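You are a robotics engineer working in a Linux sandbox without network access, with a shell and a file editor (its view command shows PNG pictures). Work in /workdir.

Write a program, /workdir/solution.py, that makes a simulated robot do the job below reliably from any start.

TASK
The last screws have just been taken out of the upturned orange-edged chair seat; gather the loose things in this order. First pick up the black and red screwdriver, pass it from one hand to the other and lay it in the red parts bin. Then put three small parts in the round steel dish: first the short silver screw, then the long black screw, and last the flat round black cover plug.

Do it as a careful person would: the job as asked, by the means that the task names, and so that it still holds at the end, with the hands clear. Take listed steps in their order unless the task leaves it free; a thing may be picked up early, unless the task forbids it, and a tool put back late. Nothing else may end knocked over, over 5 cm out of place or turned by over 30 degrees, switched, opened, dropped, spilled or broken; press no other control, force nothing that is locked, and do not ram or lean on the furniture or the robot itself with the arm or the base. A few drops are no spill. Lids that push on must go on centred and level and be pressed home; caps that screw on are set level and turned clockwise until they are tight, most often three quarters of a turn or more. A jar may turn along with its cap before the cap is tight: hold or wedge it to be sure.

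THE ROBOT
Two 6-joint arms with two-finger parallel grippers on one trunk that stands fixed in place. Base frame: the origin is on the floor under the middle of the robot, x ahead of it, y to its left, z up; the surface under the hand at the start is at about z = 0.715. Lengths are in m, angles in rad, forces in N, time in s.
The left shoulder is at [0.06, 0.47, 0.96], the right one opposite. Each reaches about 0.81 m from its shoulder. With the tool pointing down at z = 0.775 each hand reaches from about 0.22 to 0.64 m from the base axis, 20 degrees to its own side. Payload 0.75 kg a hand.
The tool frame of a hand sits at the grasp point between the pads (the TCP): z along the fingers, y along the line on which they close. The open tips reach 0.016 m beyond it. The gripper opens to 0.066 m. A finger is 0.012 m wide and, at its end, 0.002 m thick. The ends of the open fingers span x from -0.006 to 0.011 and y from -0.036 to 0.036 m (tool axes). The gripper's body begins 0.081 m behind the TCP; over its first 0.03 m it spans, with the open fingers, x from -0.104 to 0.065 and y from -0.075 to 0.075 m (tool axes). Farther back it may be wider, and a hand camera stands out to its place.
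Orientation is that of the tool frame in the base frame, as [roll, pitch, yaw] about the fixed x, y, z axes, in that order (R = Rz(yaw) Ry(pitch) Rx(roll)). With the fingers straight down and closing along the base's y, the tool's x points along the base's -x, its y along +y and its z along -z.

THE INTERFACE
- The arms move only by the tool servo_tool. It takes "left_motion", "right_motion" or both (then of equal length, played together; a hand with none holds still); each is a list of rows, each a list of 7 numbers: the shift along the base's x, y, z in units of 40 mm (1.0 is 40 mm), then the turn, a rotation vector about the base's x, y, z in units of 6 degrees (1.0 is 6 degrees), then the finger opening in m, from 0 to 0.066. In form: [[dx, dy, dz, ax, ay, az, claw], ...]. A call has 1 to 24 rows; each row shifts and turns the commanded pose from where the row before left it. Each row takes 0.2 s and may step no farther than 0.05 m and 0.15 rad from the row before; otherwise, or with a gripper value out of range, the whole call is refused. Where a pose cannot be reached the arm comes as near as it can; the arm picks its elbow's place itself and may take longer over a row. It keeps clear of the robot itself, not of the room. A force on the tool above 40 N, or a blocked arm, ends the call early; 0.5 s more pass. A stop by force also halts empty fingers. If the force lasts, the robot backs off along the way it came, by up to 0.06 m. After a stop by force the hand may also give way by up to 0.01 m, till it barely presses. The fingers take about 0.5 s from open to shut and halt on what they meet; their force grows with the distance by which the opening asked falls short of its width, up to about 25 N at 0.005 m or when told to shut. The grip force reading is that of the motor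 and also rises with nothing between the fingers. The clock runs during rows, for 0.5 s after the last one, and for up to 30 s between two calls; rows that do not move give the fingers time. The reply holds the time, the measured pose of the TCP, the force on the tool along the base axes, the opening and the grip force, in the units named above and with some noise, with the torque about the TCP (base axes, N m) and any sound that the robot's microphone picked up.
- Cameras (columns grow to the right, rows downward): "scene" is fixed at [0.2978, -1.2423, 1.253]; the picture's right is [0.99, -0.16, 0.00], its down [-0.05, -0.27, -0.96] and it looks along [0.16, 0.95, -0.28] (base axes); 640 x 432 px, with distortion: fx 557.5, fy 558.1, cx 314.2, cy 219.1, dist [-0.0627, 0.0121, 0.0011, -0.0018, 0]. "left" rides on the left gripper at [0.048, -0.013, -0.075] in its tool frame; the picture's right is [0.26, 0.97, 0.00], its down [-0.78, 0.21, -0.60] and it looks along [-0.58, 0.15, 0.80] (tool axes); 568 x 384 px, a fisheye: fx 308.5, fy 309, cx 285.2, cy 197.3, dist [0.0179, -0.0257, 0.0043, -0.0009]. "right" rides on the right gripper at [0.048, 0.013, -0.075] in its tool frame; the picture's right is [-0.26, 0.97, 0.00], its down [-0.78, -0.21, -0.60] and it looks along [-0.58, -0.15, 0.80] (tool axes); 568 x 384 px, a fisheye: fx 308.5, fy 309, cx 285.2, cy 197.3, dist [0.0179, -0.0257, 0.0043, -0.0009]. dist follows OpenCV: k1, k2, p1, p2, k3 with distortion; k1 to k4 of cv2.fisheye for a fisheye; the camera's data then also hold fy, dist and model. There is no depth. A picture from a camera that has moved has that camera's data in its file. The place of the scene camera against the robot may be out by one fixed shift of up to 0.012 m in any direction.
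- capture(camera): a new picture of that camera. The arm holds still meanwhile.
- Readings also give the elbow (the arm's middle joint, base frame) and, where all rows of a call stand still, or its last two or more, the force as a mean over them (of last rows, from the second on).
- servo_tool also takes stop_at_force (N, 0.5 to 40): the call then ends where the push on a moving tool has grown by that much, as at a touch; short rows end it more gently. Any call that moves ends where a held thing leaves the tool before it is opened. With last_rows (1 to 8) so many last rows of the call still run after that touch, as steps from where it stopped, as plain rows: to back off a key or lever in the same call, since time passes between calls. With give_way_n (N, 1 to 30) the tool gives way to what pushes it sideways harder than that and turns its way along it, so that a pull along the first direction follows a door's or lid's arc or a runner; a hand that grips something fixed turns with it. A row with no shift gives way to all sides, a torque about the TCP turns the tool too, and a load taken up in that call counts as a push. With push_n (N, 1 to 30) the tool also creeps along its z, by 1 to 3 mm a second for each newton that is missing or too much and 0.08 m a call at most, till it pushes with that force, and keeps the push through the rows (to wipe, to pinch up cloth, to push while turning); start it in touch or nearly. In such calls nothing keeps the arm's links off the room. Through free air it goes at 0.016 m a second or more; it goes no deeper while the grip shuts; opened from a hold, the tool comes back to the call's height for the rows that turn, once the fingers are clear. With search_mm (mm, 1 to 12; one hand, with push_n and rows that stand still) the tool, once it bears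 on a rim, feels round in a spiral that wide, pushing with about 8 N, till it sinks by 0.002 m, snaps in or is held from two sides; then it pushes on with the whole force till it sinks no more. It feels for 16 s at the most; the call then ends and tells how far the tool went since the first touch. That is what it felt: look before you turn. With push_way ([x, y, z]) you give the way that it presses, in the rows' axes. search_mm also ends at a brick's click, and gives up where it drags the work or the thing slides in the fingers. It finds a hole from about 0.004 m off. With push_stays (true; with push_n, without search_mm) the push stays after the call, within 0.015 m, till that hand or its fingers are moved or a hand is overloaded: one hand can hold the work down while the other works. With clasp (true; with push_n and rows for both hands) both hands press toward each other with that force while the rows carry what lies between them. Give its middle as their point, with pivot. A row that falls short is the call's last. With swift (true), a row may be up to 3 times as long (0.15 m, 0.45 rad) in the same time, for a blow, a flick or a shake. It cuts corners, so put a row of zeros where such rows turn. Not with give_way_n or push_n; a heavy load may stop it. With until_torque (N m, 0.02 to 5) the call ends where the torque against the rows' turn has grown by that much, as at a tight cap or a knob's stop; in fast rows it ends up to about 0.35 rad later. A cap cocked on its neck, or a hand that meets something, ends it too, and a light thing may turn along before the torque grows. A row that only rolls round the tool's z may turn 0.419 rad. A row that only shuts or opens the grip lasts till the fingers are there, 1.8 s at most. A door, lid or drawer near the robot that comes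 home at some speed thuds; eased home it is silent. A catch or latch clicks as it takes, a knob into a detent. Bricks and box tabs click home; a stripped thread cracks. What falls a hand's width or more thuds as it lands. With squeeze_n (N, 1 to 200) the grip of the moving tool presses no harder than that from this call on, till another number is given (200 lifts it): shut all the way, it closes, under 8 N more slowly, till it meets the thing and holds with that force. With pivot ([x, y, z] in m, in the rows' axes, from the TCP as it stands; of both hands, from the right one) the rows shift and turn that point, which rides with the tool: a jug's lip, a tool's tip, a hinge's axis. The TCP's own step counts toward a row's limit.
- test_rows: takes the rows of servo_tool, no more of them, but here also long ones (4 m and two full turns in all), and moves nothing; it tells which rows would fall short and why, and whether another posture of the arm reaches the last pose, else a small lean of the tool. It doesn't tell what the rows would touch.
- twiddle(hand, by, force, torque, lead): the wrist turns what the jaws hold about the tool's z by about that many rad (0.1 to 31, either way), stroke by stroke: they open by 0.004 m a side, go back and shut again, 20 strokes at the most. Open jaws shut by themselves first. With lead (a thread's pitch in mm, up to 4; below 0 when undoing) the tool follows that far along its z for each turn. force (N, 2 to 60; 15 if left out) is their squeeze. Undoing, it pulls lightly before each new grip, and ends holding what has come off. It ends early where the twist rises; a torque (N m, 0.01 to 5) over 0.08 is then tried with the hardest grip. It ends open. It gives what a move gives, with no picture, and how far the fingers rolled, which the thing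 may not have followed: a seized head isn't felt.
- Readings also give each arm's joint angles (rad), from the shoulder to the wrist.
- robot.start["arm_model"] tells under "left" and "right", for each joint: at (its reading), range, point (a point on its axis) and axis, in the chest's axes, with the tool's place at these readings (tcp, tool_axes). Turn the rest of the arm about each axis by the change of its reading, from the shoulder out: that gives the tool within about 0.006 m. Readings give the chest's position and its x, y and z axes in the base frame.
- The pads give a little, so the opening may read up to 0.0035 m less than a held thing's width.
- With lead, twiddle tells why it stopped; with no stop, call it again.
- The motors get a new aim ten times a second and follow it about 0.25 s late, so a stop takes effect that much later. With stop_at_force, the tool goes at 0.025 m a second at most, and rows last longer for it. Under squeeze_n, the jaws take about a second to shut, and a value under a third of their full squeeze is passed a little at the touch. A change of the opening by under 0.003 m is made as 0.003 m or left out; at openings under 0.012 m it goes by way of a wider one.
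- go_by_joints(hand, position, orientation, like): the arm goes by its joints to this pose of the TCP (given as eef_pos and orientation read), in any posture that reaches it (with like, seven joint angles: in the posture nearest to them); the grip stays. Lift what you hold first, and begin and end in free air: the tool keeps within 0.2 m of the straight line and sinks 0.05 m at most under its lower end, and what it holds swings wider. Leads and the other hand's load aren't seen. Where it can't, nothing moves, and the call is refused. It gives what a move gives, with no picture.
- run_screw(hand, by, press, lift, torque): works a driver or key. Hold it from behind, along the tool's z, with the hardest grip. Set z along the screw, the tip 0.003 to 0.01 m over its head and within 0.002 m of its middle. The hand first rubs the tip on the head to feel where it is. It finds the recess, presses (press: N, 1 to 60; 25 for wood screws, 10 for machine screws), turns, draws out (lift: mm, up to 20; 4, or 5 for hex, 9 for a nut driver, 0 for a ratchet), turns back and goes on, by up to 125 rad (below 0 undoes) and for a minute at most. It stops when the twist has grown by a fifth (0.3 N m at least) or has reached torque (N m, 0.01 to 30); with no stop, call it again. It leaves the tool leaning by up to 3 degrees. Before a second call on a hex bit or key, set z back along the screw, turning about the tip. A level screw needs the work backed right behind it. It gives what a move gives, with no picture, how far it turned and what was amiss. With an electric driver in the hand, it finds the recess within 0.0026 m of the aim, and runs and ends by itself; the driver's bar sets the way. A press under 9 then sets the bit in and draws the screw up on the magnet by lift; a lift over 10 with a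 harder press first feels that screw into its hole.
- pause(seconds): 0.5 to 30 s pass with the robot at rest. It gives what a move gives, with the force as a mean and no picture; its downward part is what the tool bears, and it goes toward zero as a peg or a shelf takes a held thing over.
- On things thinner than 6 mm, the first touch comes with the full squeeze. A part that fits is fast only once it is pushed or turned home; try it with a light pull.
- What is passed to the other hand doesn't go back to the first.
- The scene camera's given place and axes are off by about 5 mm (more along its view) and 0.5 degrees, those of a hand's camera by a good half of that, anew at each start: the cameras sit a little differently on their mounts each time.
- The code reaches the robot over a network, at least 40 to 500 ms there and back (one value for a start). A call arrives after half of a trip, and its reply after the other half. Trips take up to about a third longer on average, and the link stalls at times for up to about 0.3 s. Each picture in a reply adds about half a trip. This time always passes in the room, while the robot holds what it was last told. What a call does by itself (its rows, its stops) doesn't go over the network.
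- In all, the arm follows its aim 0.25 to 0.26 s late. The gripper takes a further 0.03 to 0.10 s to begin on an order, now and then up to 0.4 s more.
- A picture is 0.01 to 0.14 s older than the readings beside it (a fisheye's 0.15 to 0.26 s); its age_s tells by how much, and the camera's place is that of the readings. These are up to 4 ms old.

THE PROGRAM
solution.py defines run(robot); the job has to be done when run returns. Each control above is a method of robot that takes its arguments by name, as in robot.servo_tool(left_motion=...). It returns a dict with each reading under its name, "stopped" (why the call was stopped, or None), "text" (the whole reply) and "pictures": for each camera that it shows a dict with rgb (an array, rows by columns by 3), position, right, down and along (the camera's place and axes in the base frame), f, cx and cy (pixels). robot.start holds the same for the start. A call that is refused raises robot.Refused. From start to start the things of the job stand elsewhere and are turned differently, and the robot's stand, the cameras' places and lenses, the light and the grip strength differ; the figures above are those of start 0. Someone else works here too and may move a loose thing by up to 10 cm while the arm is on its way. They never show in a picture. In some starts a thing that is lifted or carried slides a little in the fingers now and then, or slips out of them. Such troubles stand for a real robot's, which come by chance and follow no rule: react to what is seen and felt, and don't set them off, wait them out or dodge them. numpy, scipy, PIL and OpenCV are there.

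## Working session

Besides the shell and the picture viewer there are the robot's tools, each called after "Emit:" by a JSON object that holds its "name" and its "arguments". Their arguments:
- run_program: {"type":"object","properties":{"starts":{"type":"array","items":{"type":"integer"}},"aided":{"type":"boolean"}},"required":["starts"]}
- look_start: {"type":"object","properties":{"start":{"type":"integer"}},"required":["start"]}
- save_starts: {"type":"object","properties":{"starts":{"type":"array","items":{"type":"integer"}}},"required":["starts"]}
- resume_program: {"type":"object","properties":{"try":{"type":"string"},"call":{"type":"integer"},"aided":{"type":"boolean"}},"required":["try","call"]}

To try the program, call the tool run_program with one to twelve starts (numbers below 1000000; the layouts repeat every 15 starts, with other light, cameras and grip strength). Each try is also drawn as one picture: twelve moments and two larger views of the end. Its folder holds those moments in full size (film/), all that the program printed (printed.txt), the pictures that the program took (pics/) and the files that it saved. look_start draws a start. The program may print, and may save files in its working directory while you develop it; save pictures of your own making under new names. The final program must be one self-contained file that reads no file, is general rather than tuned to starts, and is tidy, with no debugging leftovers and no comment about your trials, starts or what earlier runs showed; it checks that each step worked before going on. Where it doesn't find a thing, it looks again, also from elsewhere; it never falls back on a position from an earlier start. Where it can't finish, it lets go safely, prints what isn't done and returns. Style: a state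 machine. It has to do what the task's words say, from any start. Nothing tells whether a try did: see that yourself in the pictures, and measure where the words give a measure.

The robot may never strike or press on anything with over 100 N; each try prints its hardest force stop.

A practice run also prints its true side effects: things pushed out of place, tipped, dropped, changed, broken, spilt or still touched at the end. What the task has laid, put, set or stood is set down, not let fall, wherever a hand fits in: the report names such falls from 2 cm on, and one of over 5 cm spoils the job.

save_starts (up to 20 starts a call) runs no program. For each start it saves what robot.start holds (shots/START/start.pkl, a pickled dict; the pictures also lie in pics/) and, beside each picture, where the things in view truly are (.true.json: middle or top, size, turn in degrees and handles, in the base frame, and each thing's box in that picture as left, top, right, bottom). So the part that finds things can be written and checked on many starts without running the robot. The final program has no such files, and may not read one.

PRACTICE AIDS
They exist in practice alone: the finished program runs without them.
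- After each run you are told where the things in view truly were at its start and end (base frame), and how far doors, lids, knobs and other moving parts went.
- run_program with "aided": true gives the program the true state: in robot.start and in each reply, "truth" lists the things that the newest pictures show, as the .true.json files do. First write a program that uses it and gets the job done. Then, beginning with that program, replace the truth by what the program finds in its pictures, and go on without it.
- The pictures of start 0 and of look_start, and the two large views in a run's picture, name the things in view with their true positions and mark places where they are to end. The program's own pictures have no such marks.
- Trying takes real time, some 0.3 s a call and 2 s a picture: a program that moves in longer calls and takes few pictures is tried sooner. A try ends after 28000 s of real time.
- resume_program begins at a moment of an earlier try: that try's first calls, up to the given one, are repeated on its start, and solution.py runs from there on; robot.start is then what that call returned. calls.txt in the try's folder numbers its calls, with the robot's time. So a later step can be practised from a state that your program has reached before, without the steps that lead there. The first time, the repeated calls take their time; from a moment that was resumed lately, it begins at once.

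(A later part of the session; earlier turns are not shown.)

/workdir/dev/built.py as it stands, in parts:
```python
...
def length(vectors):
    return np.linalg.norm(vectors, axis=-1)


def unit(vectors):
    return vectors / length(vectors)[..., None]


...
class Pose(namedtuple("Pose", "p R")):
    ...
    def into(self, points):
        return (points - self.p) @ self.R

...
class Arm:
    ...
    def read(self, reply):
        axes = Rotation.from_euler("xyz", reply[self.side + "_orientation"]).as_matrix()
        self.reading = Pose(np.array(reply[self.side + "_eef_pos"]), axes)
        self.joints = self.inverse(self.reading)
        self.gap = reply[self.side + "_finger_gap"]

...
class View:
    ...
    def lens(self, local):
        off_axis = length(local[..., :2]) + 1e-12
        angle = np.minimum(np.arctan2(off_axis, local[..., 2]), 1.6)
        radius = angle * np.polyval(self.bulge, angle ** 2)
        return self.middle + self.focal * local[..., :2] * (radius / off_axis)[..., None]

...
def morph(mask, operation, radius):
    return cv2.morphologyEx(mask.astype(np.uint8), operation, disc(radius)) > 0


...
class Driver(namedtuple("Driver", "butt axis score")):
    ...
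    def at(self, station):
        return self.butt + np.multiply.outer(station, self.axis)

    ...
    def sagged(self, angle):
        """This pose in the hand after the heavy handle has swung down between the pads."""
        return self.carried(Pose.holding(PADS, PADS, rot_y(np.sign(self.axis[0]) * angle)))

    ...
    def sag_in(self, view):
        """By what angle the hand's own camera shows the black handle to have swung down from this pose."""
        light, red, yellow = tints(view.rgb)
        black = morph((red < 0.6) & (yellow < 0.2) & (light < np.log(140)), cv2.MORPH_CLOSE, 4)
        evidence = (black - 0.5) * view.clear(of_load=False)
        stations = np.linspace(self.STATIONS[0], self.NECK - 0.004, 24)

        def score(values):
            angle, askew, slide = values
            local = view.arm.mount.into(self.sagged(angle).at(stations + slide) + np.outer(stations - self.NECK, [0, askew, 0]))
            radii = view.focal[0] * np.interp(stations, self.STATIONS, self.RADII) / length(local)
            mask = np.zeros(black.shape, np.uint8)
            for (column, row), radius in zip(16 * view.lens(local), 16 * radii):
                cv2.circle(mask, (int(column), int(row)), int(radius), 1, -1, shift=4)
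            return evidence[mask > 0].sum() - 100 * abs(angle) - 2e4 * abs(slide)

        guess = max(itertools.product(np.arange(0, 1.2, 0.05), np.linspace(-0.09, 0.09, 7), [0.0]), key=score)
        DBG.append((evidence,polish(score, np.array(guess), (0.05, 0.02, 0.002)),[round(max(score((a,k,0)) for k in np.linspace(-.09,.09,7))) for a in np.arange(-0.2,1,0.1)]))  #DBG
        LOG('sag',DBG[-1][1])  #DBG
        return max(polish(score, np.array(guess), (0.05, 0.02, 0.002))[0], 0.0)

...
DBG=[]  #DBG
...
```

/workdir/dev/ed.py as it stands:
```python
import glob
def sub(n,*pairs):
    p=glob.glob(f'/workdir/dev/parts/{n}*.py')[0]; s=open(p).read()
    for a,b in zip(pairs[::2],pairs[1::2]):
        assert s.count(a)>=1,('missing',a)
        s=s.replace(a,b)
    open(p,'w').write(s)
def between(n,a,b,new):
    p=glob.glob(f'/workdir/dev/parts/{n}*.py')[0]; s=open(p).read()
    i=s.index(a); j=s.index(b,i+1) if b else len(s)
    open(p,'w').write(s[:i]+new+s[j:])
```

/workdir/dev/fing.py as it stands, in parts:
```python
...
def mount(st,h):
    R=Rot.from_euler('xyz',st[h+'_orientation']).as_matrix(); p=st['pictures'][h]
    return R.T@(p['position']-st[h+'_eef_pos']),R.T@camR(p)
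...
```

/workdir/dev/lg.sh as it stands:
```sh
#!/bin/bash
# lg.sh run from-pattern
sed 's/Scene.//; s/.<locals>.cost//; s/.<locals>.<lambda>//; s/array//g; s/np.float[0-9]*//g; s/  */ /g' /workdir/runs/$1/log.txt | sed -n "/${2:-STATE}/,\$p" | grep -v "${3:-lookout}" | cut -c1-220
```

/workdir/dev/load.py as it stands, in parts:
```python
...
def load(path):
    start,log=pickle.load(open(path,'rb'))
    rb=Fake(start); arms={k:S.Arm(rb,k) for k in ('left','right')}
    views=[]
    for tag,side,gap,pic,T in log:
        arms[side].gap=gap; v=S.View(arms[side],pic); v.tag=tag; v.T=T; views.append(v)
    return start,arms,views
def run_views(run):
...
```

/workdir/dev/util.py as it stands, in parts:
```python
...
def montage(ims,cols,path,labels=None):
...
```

View /workdir/runs/031_start61/film.png

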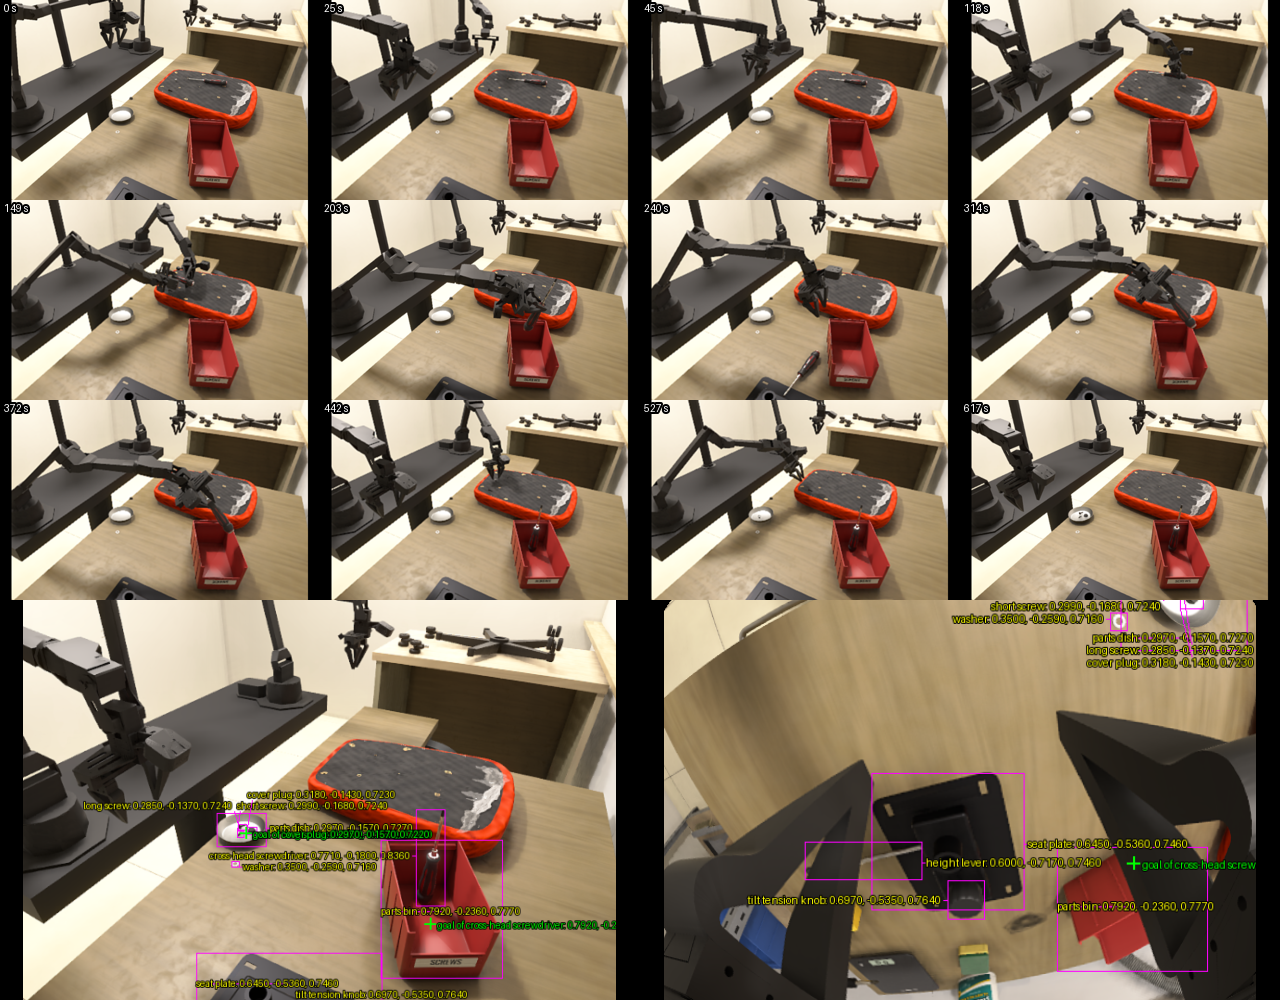

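```bash
cd /workdir/dev && export OMP_NUM_THREADS=1 && ./lg.sh 031_start61 "STATE pick_driver" | sed '/STATE lay_driver/q'; cat pics.py calls.py; python pics.py 031_start61@38:121; python calls.py 031_start61 28:60; cat parts/10_arm.py
```

```text
[27 71] STATE pick_driver
[27 71] cheapest pinch 0.37 [0.414 0.498] 588
[29 76] still there [0.5026 0. ]
[30 78] approach 0.03 [-1.4 -0.1 -2.8]
[31 80] approach 0.01 [-0.3 0.4 -0.3]
[32 82] approach 0.0 [-0.7 0.6 -1.1]
[33 86] gap left 0.0297
[33 86] STATE hand_over
[33 86] cheapest neck_grip 1.86 [ 0.127 2.065 0.023 0.11 0.122 0.286 0.001 -0.228] 8176
[33 86] cheapest meeting 1.09 [ 0.471 0.085 0.876 2.955 0.01 -0.032 -2.524] 5586
[33 86] meet a.joints [ 0.47 0.79 1.47 1.75 0.8 -0.69] [ 0.82 0.87 1.33 2.17 0.48 -0.8 ]
[40 134] seen_again [-4.1634 7.2009 39.9965] [0.8083 0.6244]
[41 138] approach 0.03 [ 0.5 -0.9 -2.4]
[42 140] approach 0.01 [ 0.9 0. -0.8]
[43 142] approach 0.0 [-0.3 0.3 -0.4]
[44 146] gap right 0.0213
[46 151] STATE lay_driver
import sys,glob; sys.path.insert(0,'/workdir/dev')
from util import *
ims=[];lab=[]
for a in sys.argv[1:]:
    d,sl=a.split('@'); fs=sorted(glob.glob(f'/workdir/runs/{d}/pics/*.png'))
    for q in sl.split(','):
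        for f in (eval(f'fs[{q}]') if ':' in q else [fs[int(q)]]): ims.append(np.array(Image.open(f).convert('RGB'))); lab.append(d+' '+str(fs.index(f))+' '+f.split('/')[-1])
montage(ims,3,'/workdir/dev/m.png',lab)
import pickle,sys,numpy as np
np.set_printoptions(precision=3,suppress=True,linewidth=200)
d=pickle.load(open(f'/workdir/runs/{sys.argv[1]}/dump.pkl','rb'))
for n,side,kw,r in eval("d['calls'][%s]"%sys.argv[2]):
    print(n,side[0],len(kw[side+'_motion']),r[side+'_eef_pos'],r[side+'_contact_force'],np.delete(r[side+'_joint angles'],2),r[side+'_finger_gap'])
43 r 6 [0.4723, 0.0915, 0.8741] [-10.8, -14.0, 6.1] [ 0.834  0.881  1.29   2.169  0.45  -0.757] 0.0551
44 r 13 [0.4718, 0.0922, 0.8719] [-4.7, -5.7, 4.7] [ 0.836  0.887  1.288  2.185  0.452 -0.775] 0.0213
45 l 11 [0.5405, 0.0693, 0.8663] [-8.2, 3.7, 2.5] [ 0.468  0.792  1.47   1.744  0.796 -0.688] 0.0656
46 l 9 [0.5242, 0.1316, 0.8858] [14.9, -7.2, -8.2] [ 0.358  0.653  1.677  1.712  0.894 -0.747] 0.0656
48 l 23 [0.3444, 0.4738, 1.0061] [15.3, -0.5, 2.1] [ 0.012 -0.243  2.016 -0.038  1.346  0.082] 0.0656
49 r 24 [0.5792, -0.1397, 0.9733] [0.6, 1.3, -9.1] [ 0.508  0.625  1.018  0.209  1.026 -0.447] 0.0213
50 r 10 [0.6291, -0.2642, 0.9974] [-21.4, -9.1, -6.5] [ 0.431  0.616  0.946 -0.278  1.162 -0.368] 0.0213
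52 r 24 [0.7181, -0.2087, 0.9866] [-22.4, -7.8, -2.4] [0.363 0.787 0.838 0.087 0.637 1.724] 0.0213
53 r 17 [0.7689, -0.215, 0.9759] [-8.3, -1.9, 1.3] [0.316 0.937 0.714 0.286 0.403 2.918] 0.0213
56 r 15 [0.6905, -0.2531, 0.9639] [18.4, 3.5, -9.8] [0.286 0.59  1.393 1.141 0.168 2.042] 0.0213
58 r 12 [0.6749, -0.2475, 0.8754] [-0.6, 0.6, -0.2] [0.309 0.7   1.466 1.719 0.127 1.456] 0.0
60 r 8 [0.6751, -0.247, 0.8761] [1.5, -0.4, -0.5] [0.309 0.7   1.466 1.745 0.131 1.429] 0.0194
61 r 8 [0.6381, -0.2662, 0.9064] [14.8, 6.6, -9.2] [0.291 0.529 1.667 1.932 0.159 1.229] 0.0194
62 r 16 [0.637, -0.2667, 1.0265] [-6.6, -0.5, 3.1] [0.29  0.335 1.665 1.901 0.161 1.262] 0.0194
63 r 24 [0.6489, -0.2437, 0.9707] [-23.6, -5.4, -4.2] [0.265 0.668 0.986 0.394 0.991 0.435] 0.0659
64 r 8 [0.659, -0.2915, 0.9543] [-25.3, -6.6, -5.5] [0.265 0.747 0.829 0.086 1.168 0.234] 0.0659
66 r 8 [0.6707, -0.3342, 0.9342] [27.7, 4.2, 0.6] [ 0.12   0.737  0.951  0.361  1.056 -0.209] 0.0659
68 r 11 [0.6436, -0.249, 0.948] [26.6, 11.6, 1.8] [ 0.422  0.7    0.958 -0.222  1.044  0.487] 0.0659
71 r 8 [0.6064, -0.2811, 0.9356] [2.8, 2.2, -5.7] [0.326 0.695 0.946 0.019 1.295 0.12 ] 0.0659
73 r 20 [0.6362, -0.3988, 0.8087] [3.4, 0.6, 4.5] [ 0.068  0.901  0.991  0.175  1.138 -1.382] 0.0599
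75 r 7 [0.6341, -0.3923, 0.7601] [-23.6, -1.5, 4.4] [ 0.072  1.007  0.955  0.206  1.11  -1.405] 0.0599
76 r 6 [0.6357, -0.3861, 0.7446] [-21.4, -2.2, 6.5] [ 0.082  1.042  0.937  0.206  1.087 -1.401] 0.0599
77 r 6 [0.6372, -0.3845, 0.7344] [-21.2, -2.8, 5.3] [ 0.086  1.068  0.922  0.208  1.077 -1.4  ] 0.0599
78 r 13 [0.6386, -0.3832, 0.7338] [-6.2, -1.0, 6.0] [ 0.086  1.072  0.918  0.211  1.07  -1.398] 0.0243
79 r 8 [0.6365, -0.3847, 0.7734] [17.5, 2.5, -10.0] [ 0.082  0.995  0.93   0.206  1.143 -1.379] 0.0243
81 r 24 [0.6385, -0.2995, 1.0013] [-9.2, -3.1, -0.4] [0.264 0.632 0.881 0.077 1.227 0.106] 0.0243
82 r 2 [0.6385, -0.2995, 1.001] [-9.1, -2.8, -0.5] [0.264 0.632 0.881 0.077 1.227 0.106] 0.0243
84 r 7 [0.6331, -0.3534, 0.983] [25.8, 3.5, -0.3] [ 0.089  0.632  0.951  0.349  1.276 -0.197] 0.0243
86 r 20 [0.6759, -0.2307, 0.9798] [-3.2, -3.2, 2.6] [ 0.541  0.756  0.909 -0.759  0.958 -0.639] 0.0243
88 r 24 [0.7259, -0.1908, 0.9817] [-12.0, -4.2, 1.2] [0.379 0.84  0.782 0.124 0.599 1.347] 0.0243
89 r 18 [0.7702, -0.2068, 0.977] [-21.3, -4.3, 1.3] [0.304 0.944 0.74  0.616 0.346 2.522] 0.0243
93 r 24 [0.6757, -0.2662, 1.0022] [29.3, 9.3, 2.9] [0.272 0.705 0.806 0.178 1.054 0.634] 0.0243


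# ---------------------------------------------------------------- arms

def stated_pose(picture):
    axes = np.array([picture["right"], picture["down"], picture["along"]]).T
    return Pose(np.array(picture["position"]), Rotation.from_matrix(axes).as_matrix())


class Arm:
    """One arm: its kinematics, what is known of their errors, and moves that allow for friction."""

    # Joint zeros (6), place of the shoulder (3), scale of the links (1), turn of the camera (3).
    ERROR_SPREAD = np.r_[0.008, 0.008, 0.01, 0.04, 0.04, 0.05, [0.0025] * 3, 0.006, [0.004] * 3]
    # How straight the elbow and the wrist may get, and how far plans keep from each joint's two ends.
    STRAIGHTEST = 0.45, 0.05
    SPARE = np.array([(0.08, 0.08, 0.25, 0.08, 0.15, 0.08), (0.08, 0.02, 0.08, 0.08, 0.08, 0.08)])

    def __init__(self, robot, side):
        self.robot, self.side = robot, side
        model = robot.start["arm_model"][side]
        _, shoulder, _, elbow, _, wrist, _ = np.array(model["point"])
        self.mirror = np.sign(model["axis"][0][2])
        self.shoulder = shoulder + robot.start["chest position"]
        self.upper, self.fore = length(elbow - shoulder), length(wrist - elbow)
        self.hand = length(model["tcp"] - wrist)
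        self.crook = np.arccos((elbow - shoulder)[2] / self.upper) - model["at"][1]
        self.lowest, self.highest = (np.delete(model["range"], 2, axis=0) + [0.02, -0.02]).T
        self.lowest[2], self.lowest[4] = self.STRAIGHTEST
        self.error = np.zeros(len(self.ERROR_SPREAD))
        self.read(robot.start)
        self.stated_mount = self.reading.inverse().then(stated_pose(robot.start["pictures"][side]))
        self.mount, self.gains = self.stated_mount, np.ones(3)
        self.command, self.opening, self.load = self.reading, OPEN, NO_LOAD
        self.lag, self.bias, self.halted = np.zeros(6), np.zeros(6), False
        self.berth = 0.009

    def read(self, reply):
        axes = Rotation.from_euler("xyz", reply[self.side + "_orientation"]).as_matrix()
        self.reading = Pose(np.array(reply[self.side + "_eef_pos"]), axes)
        self.joints = self.inverse(self.reading)
        self.gap = reply[self.side + "_finger_gap"]

    def elbow_and_wrist(self, q, scale=1.0):
        waist = rot_z(self.mirror * q[0])
        elbow = self.shoulder + scale * self.upper * waist @ rot_y(q[1] + self.crook)[:, 2]
        return elbow, elbow + scale * self.fore * waist @ rot_y(q[1] + q[2])[:, 2]

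    def forward(self, q, scale=1.0):
        axes = (rot_z(self.mirror * q[0]) @ rot_y(q[1] + q[2]) @ rot_z(self.mirror * q[3])
                @ rot_y(q[4]) @ rot_z(self.mirror * q[5]))
        return Pose(self.elbow_and_wrist(q, scale)[1] + self.hand * axes[:, 2], axes)

    def inverse(self, pose, scale=1.0):
        wrist = (pose.p - self.hand * pose.R[:, 2] - self.shoulder) / scale
        cosine = (wrist @ wrist - self.upper ** 2 - self.fore ** 2) / (2 * self.upper * self.fore)
        bend = np.arccos(np.clip(cosine, -1, 1))
        pitch = (np.arctan2(length(wrist[:2]), wrist[2])
                 - np.arctan2(self.fore * np.sin(bend), self.upper + self.fore * np.cos(bend)))
        rest = (rot_z(bearing(wrist)) @ rot_y(pitch + bend)).T @ pose.R
        return np.array([self.mirror * bearing(wrist), pitch - self.crook, bend + self.crook,
                         self.mirror * bearing(rest[:, 2]), np.arccos(np.clip(rest[2, 2], -1, 1)),
                         self.mirror * np.arctan2(rest[2, 1], -rest[2, 0])])

    def true_pose(self, joints, error=None):
        """Where the tool really is at these joint readings."""
        error = self.error if error is None else error
        return self.forward(joints + error[:6], 1 + error[9]).shifted(error[6:9])

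    def joints_for(self, pose):
        return self.inverse(pose.shifted(-self.error[6:9]), 1 + self.error[9]) - self.error[:6]

    def room(self, pose):
        """How far the nearest joint is from its end at this pose; below zero it is out of reach."""
        q = self.joints_for(pose)
        beyond = length(pose.p - self.hand * pose.R[:, 2] - self.shoulder) - self.upper - self.fore
        return ([q - self.lowest, self.highest - q] - self.SPARE).min() - 10 * max(beyond, 0.0)

    @property
    def pose(self):
        return self.true_pose(self.joints)

    def load_at(self, pose):
        """Balls (x, y, z, radius) that cover what the hand holds."""
        return np.column_stack([pose.out(self.load[:, :3]), self.load[:, 3]])

    def bearing_to(self, place):
        return bearing(place[:2] - self.shoulder[:2])

    def lag_after(self, lag, step, q):
        """How far friction leaves each joint from its command after a step toward q."""
        reach = length((self.elbow_and_wrist(q)[1] + self.forward(q).p)[:2] / 2 - self.shoulder[:2])
        ahead = np.array([-0.0015, 0.0, -0.004, 0.0, -0.002, 0.0])
        back = np.array([0.0015, max(0.085 * reach - 0.014, 0.0), 0.004, 0.0, 0.002, 0.0])
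        return np.where(np.abs(step) < 0.0008, lag, np.where(step > 0, ahead, back))

    def follow(self, path, opening=None):
        """Runs through these joint readings, slowly where the elbow is so straight that friction reads as a push."""
        if opening is not None:
            self.opening = opening
        commands, before = [], self.joints
        for goal in path:
            count = int(abs(goal[2] - before[2]) / max(0.2 * (min(goal[2], before[2]) - 0.5), 0.018)) + 1
            for q in np.linspace(before, goal, count + 1)[1:]:
                self.lag, before = self.lag_after(self.lag, q - before, q), q
                aim = self.inverse(self.forward(q - self.lag).nudged(-self.bias))
                commands.append(self.forward(np.clip(aim, self.lowest, self.highest)))
        self.send([(pose, self.opening) for pose in commands + commands[-1:] * 3])

    def send(self, steps):
        """Plays commanded poses and openings; raises Trouble if the robot ends a call early."""
        for first in range(0, len(steps), 24):
            rows = []
            for pose, opening in steps[first:first + 24]:
                step = self.command.step_to(pose)
                step /= max(1, length(step[:3]) / 0.049, length(step[3:]) / 0.148)
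                rows.append([*(step[:3] / 0.04), *(np.degrees(step[3:]) / 6), float(opening)])
                self.command = self.command.nudged(step)
            reply = self.robot.servo_tool(**{self.side + "_motion": rows})
            self.read(reply)
            hindrance = reply["stopped"]
            if "robot's body" in reply["text"]:
                hindrance, self.berth = "too near the robot's body", self.berth + 0.004
            self.halted = bool(hindrance) or length(self.reading.p - self.command.p) > 0.06
            if self.halted:
                self.command, self.lag, self.bias = self.reading, np.zeros(6), np.zeros(6)
                raise Trouble(f"the {self.side} arm stopped short ({hindrance or 'no reason given'})")
            if len(self.load) and self.gap < 0.001:
                raise Trouble(f"the {self.side} hand has lost what it held")

    def learn_bias(self):
        """Notes how the arm, at rest in free air, stands off its command."""
        self.bias = self.command.step_to(self.forward(self.joints - self.lag))

    def swing_path(self, start, end, pace=1.0):
        a, b = self.forward(start), self.forward(end)
        count = max(length(b.p - a.p) / 0.025, np.abs(end - start).max() / 0.09,
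                    Rotation.from_matrix(b.R @ a.R.T).magnitude() / 0.1)
        return list(np.linspace(start, end, int(np.ceil(count / pace)) + 1)[1:])

    def line(self, pose, opening=None, step=0.012, free=True):
        """Moves straight to a pose; free is False where the move may end in a touch."""
        start = self.pose
        way = start.step_to(pose)
        count = int(max(length(way[:3]) / step, length(way[3:]) / 0.08)) + 1
        self.follow([self.joints_for(start.nudged(way * (k + 1) / count)) for k in range(count)], opening)
        if free:
            self.learn_bias()

    def settle(self, pose, within=0.0015, opening=None, step=0.012):
        """Moves straight to a pose and corrects until the readings agree with it."""
        for _ in range(4):
            self.line(pose, opening, step)
            if length(self.pose.p - pose.p) < within:
                return

    def approach(self, pose, opening=None):
        """Closes in on a pose along the fingers, in ever shorter moves that each correct the last."""
        for distance, step in ((0.03, 0.012), (0.01, 0.006), (0.0, 0.004)):
            self.line(pose.shifted(-distance * pose.R[:, 2]), opening, step)
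            LOG('approach',distance,((self.pose.p-pose.shifted(-distance * pose.R[:, 2]).p)*1000).round(1))  #DBG
        for _ in range(3):
            before = self.pose.p
            if length((before - pose.p) / [0.0022, 0.0022, 0.0013]) < 1:
                break
            self.line(pose)
            LOG('approach +',((self.pose.p-pose.p)*1000).round(1))  #DBG
            if length(self.pose.p - before) < 0.2 * length(before - pose.p) - 0.0005:
                break
        self.insist_on(pose, 0.007)

    def insist_on(self, pose, within):
        miss = length(self.pose.p - pose.p)
        if miss > within:
            self.berth += 0.003
            self.line(backed(self.pose, 0.03))
            raise Trouble(f"the {self.side} hand stays {1000 * miss:.0f} mm off its aim")

    def withdraw(self):
        """Raises the arm and then bends it, in turn, so that the friction of the two joints does not add up."""
        shoulder, elbow = np.eye(6)[1:3]
        raised = self.joints - 0.22 * shoulder
        bent = raised + 0.03 * shoulder + max(0.85 - raised[2], 0.0) * elbow
        self.follow(self.swing_path(self.joints, raised, 0.5) + self.swing_path(raised, bent, 0.5))

    def set_fingers(self, opening, step=0.02):
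        """Opens or shuts the fingers, by at most `step` a row, with the arm at rest."""
        count = int(abs(opening - self.gap) / step) + 1
        openings = list(np.linspace(min(max(self.gap, 0.0), OPEN), opening, count + 1)[1:])
        self.opening = opening
        self.send([(self.command, value) for value in openings + [opening] * 3])
```

View /workdir/dev/m.png

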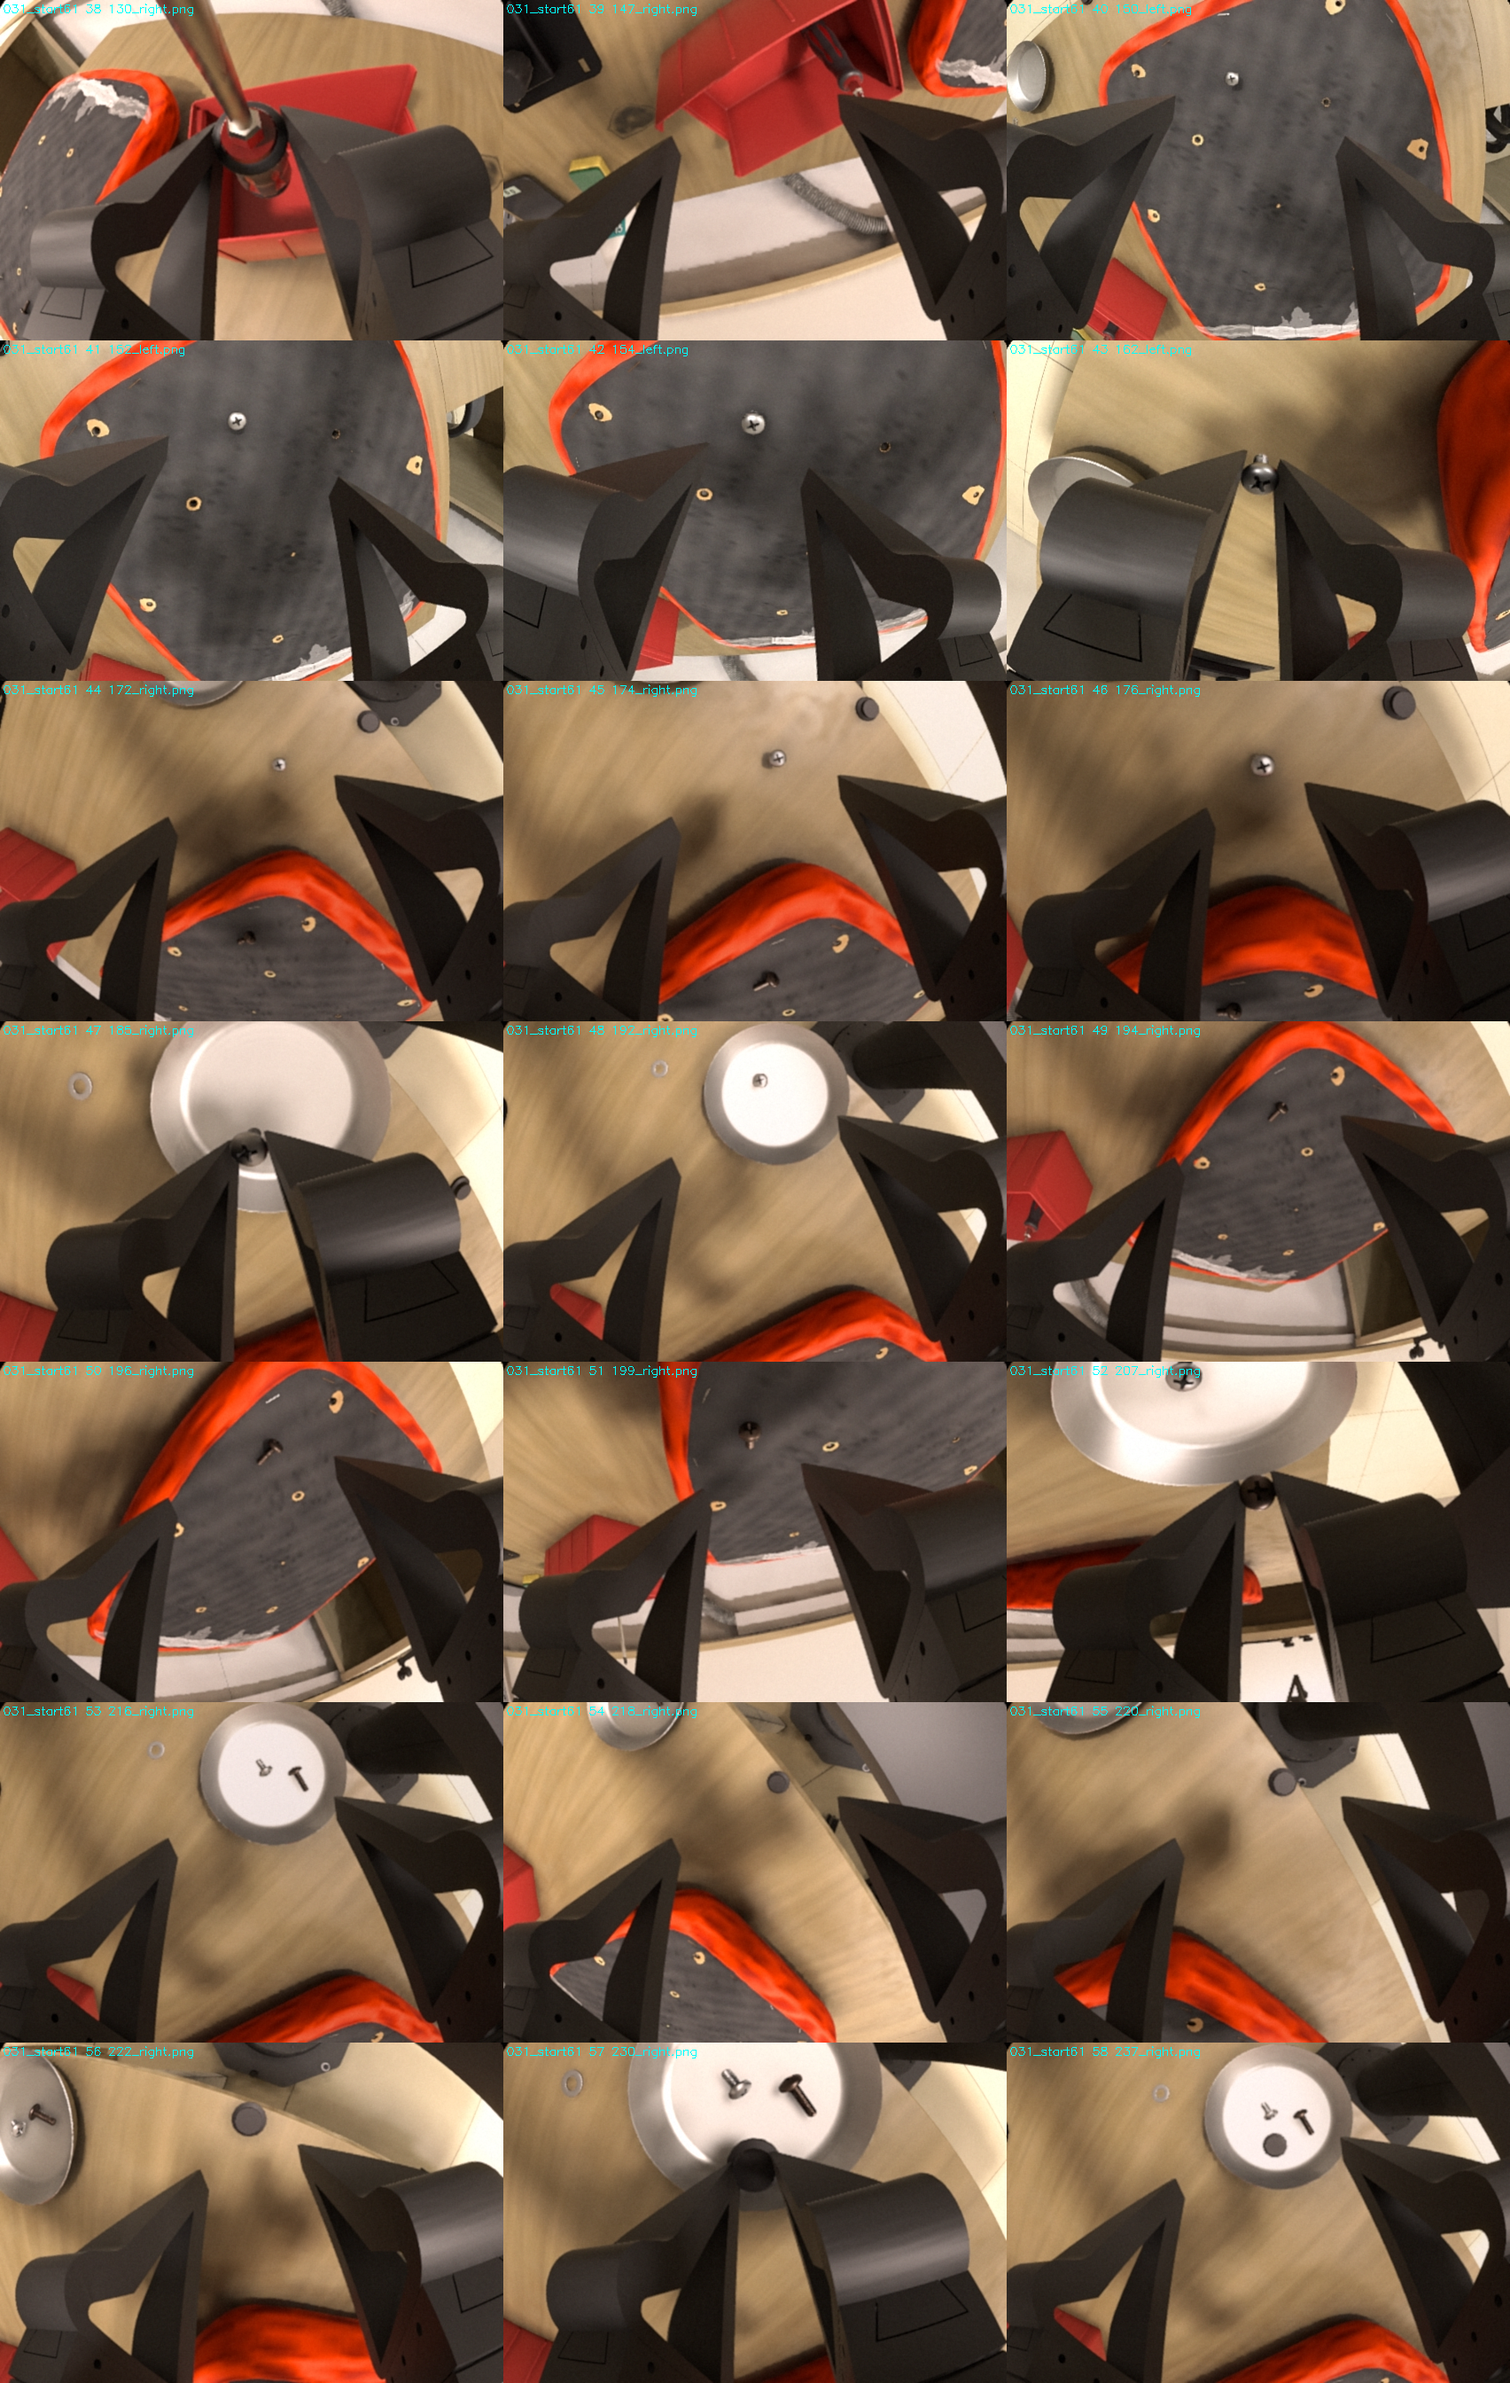

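```bash
cd /workdir/dev && sed -i "s/ims.append(np.array(Image.open(f).convert('RGB')))/ims.append(np.array(Image.open(f).convert('RGB').resize((426,288))))/; s/montage(ims,3/montage(ims,4/" pics.py && python pics.py 031_start61@13:29
```

```text
(no output)
```

View /workdir/dev/m.png

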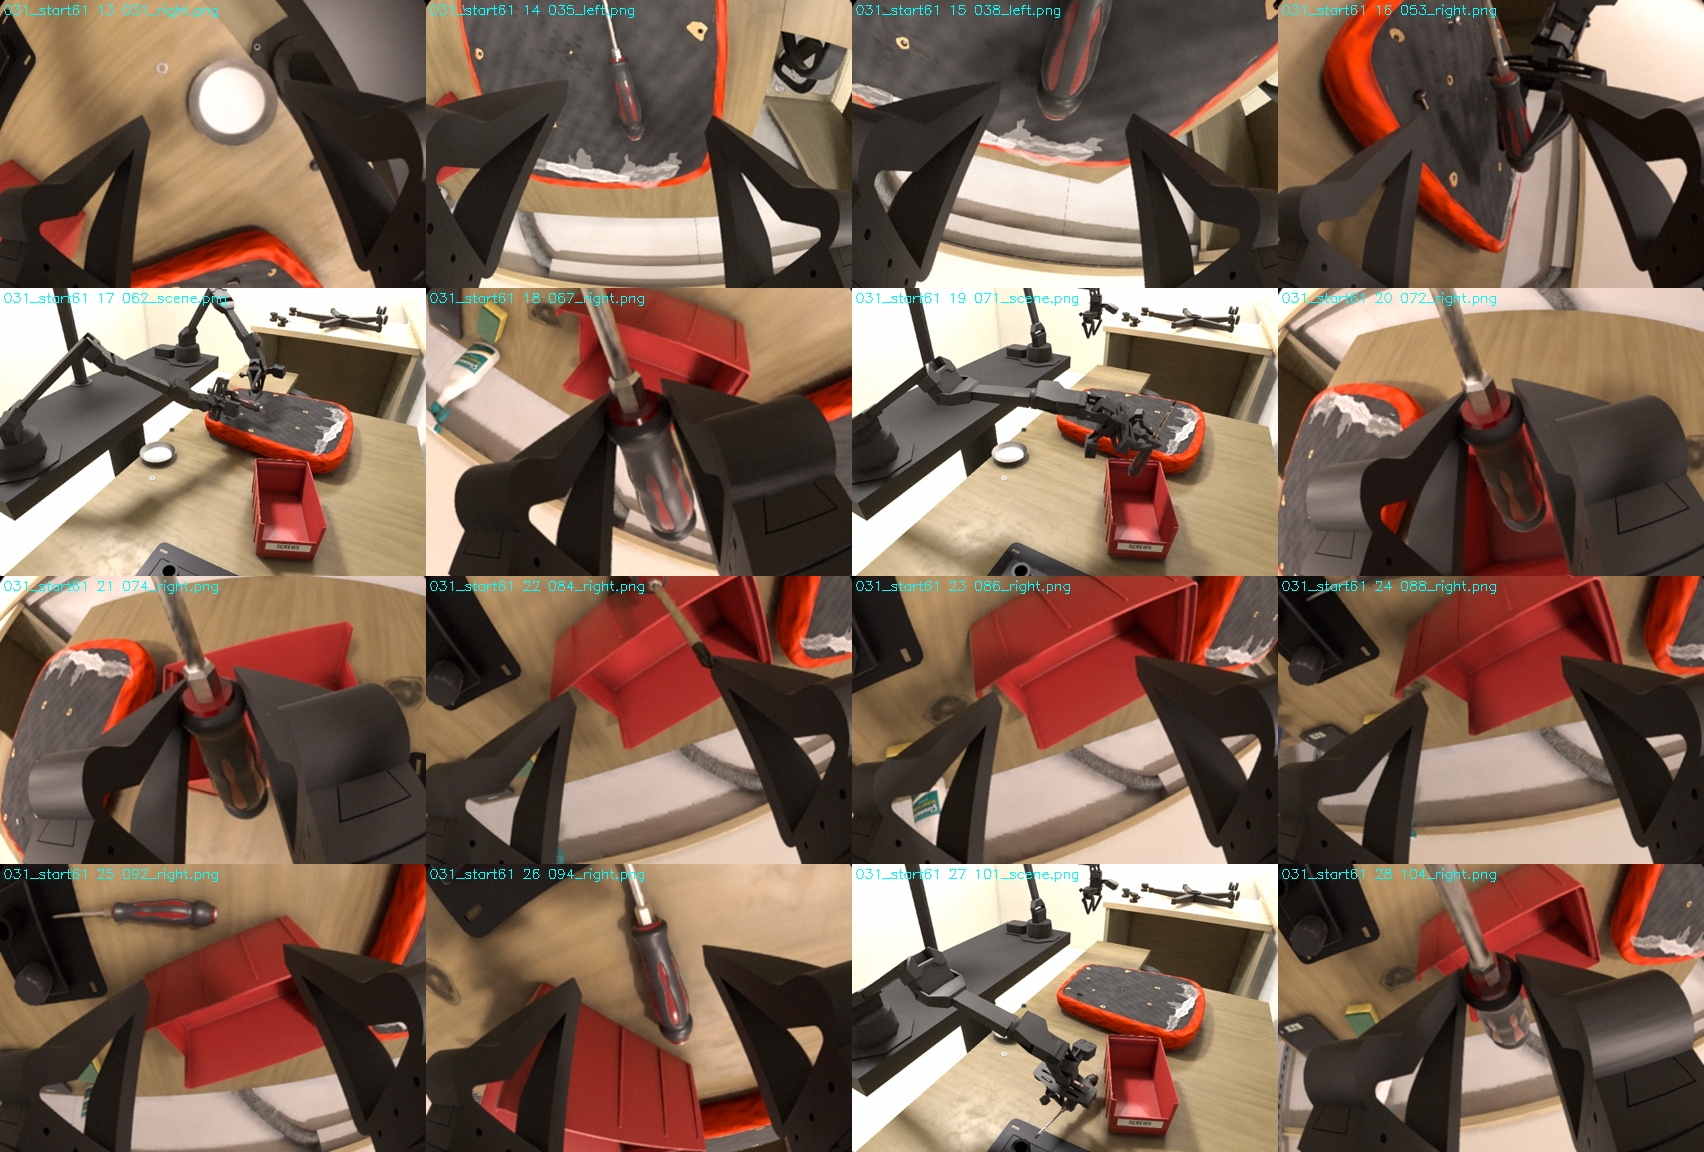

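```bash
cd /workdir/dev && export OMP_NUM_THREADS=1 && cat > t46.py <<'E'
from load import *
from built import *
import built,os
built.LOG=lambda *a:0
if not os.path.exists('sagviews.pkl'):
    out=[]
    for path in sorted(glob.glob('/workdir/runs/0[2-9]*_start*/dump.pkl')):
        run=path.split('/')[-2]
        if '] sag' not in open(path.replace('dump.pkl','log.txt')).read(): continue
        arms,views,seat=run_views(run)
        ks=[k for k,v in enumerate(views) if v.arm.side=='right' and len(v.load)>=13]
        for k in ks:
            if k+2 not in ks: views[k].arm.robot=None; out.append((run,k,views[k]))
    pickle.dump(out,open('sagviews.pkl','wb'))
out=pickle.load(open('sagviews.pkl','rb')); ims=[];lab=[]; res=[]
sel=eval(sys.argv[1]) if len(sys.argv)>1 else range(len(out))
for i in sel:
    run,k,v=out[i]; P=v.load[-13:,:3]; ax=unit(P[-1]-P[0]); held=Driver(P[0]-0.016*ax,ax,0)
    a=held.sag_in(v); ev,(angle,askew,slide),curve=DBG[-1]
    st=np.linspace(0.016,0.118,24); local=v.arm.mount.into(held.sagged(angle).at(st+slide)+np.outer(st-0.122,[0,askew,0])); m=np.zeros(v.rgb.shape[:2],np.uint8)
    for (c,r),rad in zip(v.lens(local),v.focal[0]*np.interp(st,held.STATIONS,held.RADII)/length(local)): cv2.circle(m,(int(c),int(r)),int(rad),1,-1)
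    im=v.rgb.copy(); cv2.drawContours(im,cv2.findContours(m,0,1)[0],-1,(0,255,0),1); im=im[:,180:420]
    if len(sys.argv)>2: im=np.vstack([im,np.dstack([np.clip(ev+0.5,0,1)*255]*3).astype(np.uint8)[:,180:420]])
    ims.append(cv2.resize(im,None,fx=.55,fy=.55,interpolation=cv2.INTER_AREA)); lab.append('%d s%s %.2f'%(i,run[-2:],angle)); res.append('%d:%.2f'%(i,angle))
print(' '.join(res)); montage(ims,12,'m.png',lab)
E
python t46.py
```

```text
0:0.03 1:2.13 2:0.03 3:2.06 4:-0.02 5:1.17 6:0.00 7:2.20 8:-0.02 9:2.55 10:0.01 11:1.91 12:1.95 13:2.03 14:-0.21 15:1.14 16:0.04 17:1.93 18:-0.10 19:0.34 20:3.13 21:3.18 22:0.06 23:2.05 24:-0.08 25:2.03 26:0.01 27:1.65 28:-0.01 29:-0.01 30:0.01 31:0.07 32:0.02 33:0.01 34:0.10 35:0.10 36:0.03 37:0.30 38:0.14 39:0.15 40:-0.02 41:-0.01 42:-0.01 43:-0.18 44:-0.01 45:0.00 46:0.12 47:0.14 48:0.08 49:0.08 50:-0.64 51:-0.12 52:-0.01 53:-0.02 54:0.84 55:0.85 56:0.75 57:0.80 58:0.08 59:0.08 60:0.09 61:0.09 62:-0.04 63:-0.03 64:-0.16 65:-0.16 66:-0.02 67:-0.01 68:-0.00 69:-0.01 70:0.07 71:0.07
```

View /workdir/dev/m.png

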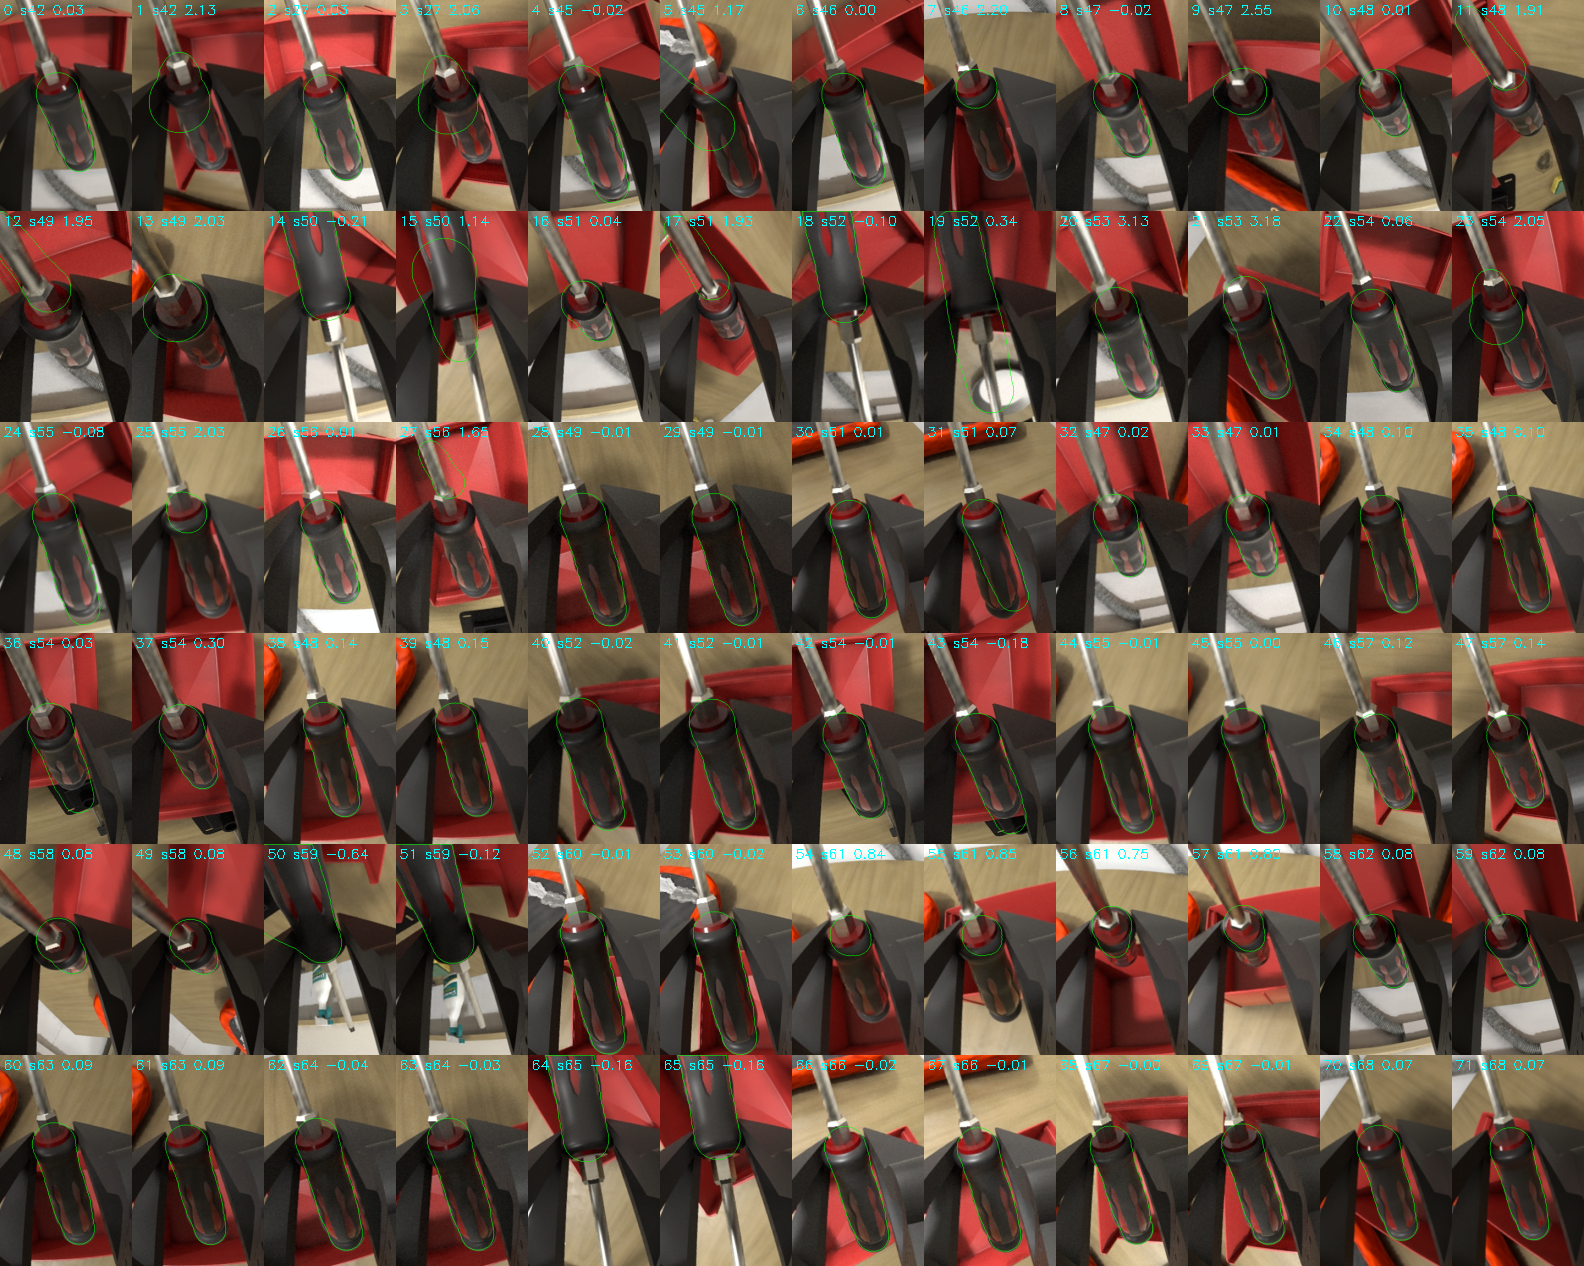

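```bash
cd /workdir/dev && export OMP_NUM_THREADS=1 && python - <<'E'
from ed import *
sub('40','''        black = morph((red < 0.6) & (yellow < 0.2) & (light < np.log(140)), cv2.MORPH_CLOSE, 4)
''','''        black = morph((red < 0.6) & (light < np.log(np.where(yellow < 0.2, 140, 90))), cv2.MORPH_CLOSE, 4)
''')
s=open('t46.py').read().replace("P=v.load[-13:,:3];","P=(out[i-i%2][2] if i<28 else v).load[-13:,:3];")
open('t46.py','w').write(s)
E
python t46.py; python t46.py "[1,3,5,7,9,11,13,15,17,19,21,23,25,27,36,37,48,50,54,55,56,57,58,64]" 1
```

```text
0:0.03 1:0.01 2:0.03 3:0.21 4:-0.03 5:0.04 6:-0.01 7:0.08 8:-0.03 9:-0.04 10:0.01 11:0.00 12:0.17 13:-0.21 14:-0.19 15:-0.07 16:0.04 17:0.05 18:-0.12 19:-0.07 20:3.13 21:3.14 22:0.05 23:0.07 24:-0.08 25:-0.01 26:0.01 27:0.07 28:-0.03 29:-0.04 30:-0.01 31:-0.00 32:0.02 33:0.01 34:0.10 35:0.10 36:0.02 37:0.30 38:0.14 39:0.14 40:-0.02 41:-0.01 42:-0.01 43:-0.19 44:-0.01 45:-0.00 46:0.13 47:0.14 48:0.08 49:0.08 50:-0.68 51:-0.12 52:-0.04 53:-0.02 54:0.08 55:0.08 56:0.75 57:0.64 58:0.08 59:0.08 60:0.09 61:0.09 62:-0.04 63:-0.04 64:-0.12 65:-0.15 66:-0.02 67:-0.02 68:-0.01 69:-0.01 70:0.05 71:0.07
1:0.01 3:0.21 5:0.04 7:0.08 9:-0.04 11:0.00 13:-0.21 15:-0.07 17:0.05 19:-0.07 21:3.14 23:0.07 25:-0.01 27:0.07 36:0.02 37:0.30 48:0.08 50:-0.68 54:0.08 55:0.08 56:0.75 57:0.64 58:0.08 64:-0.12
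```

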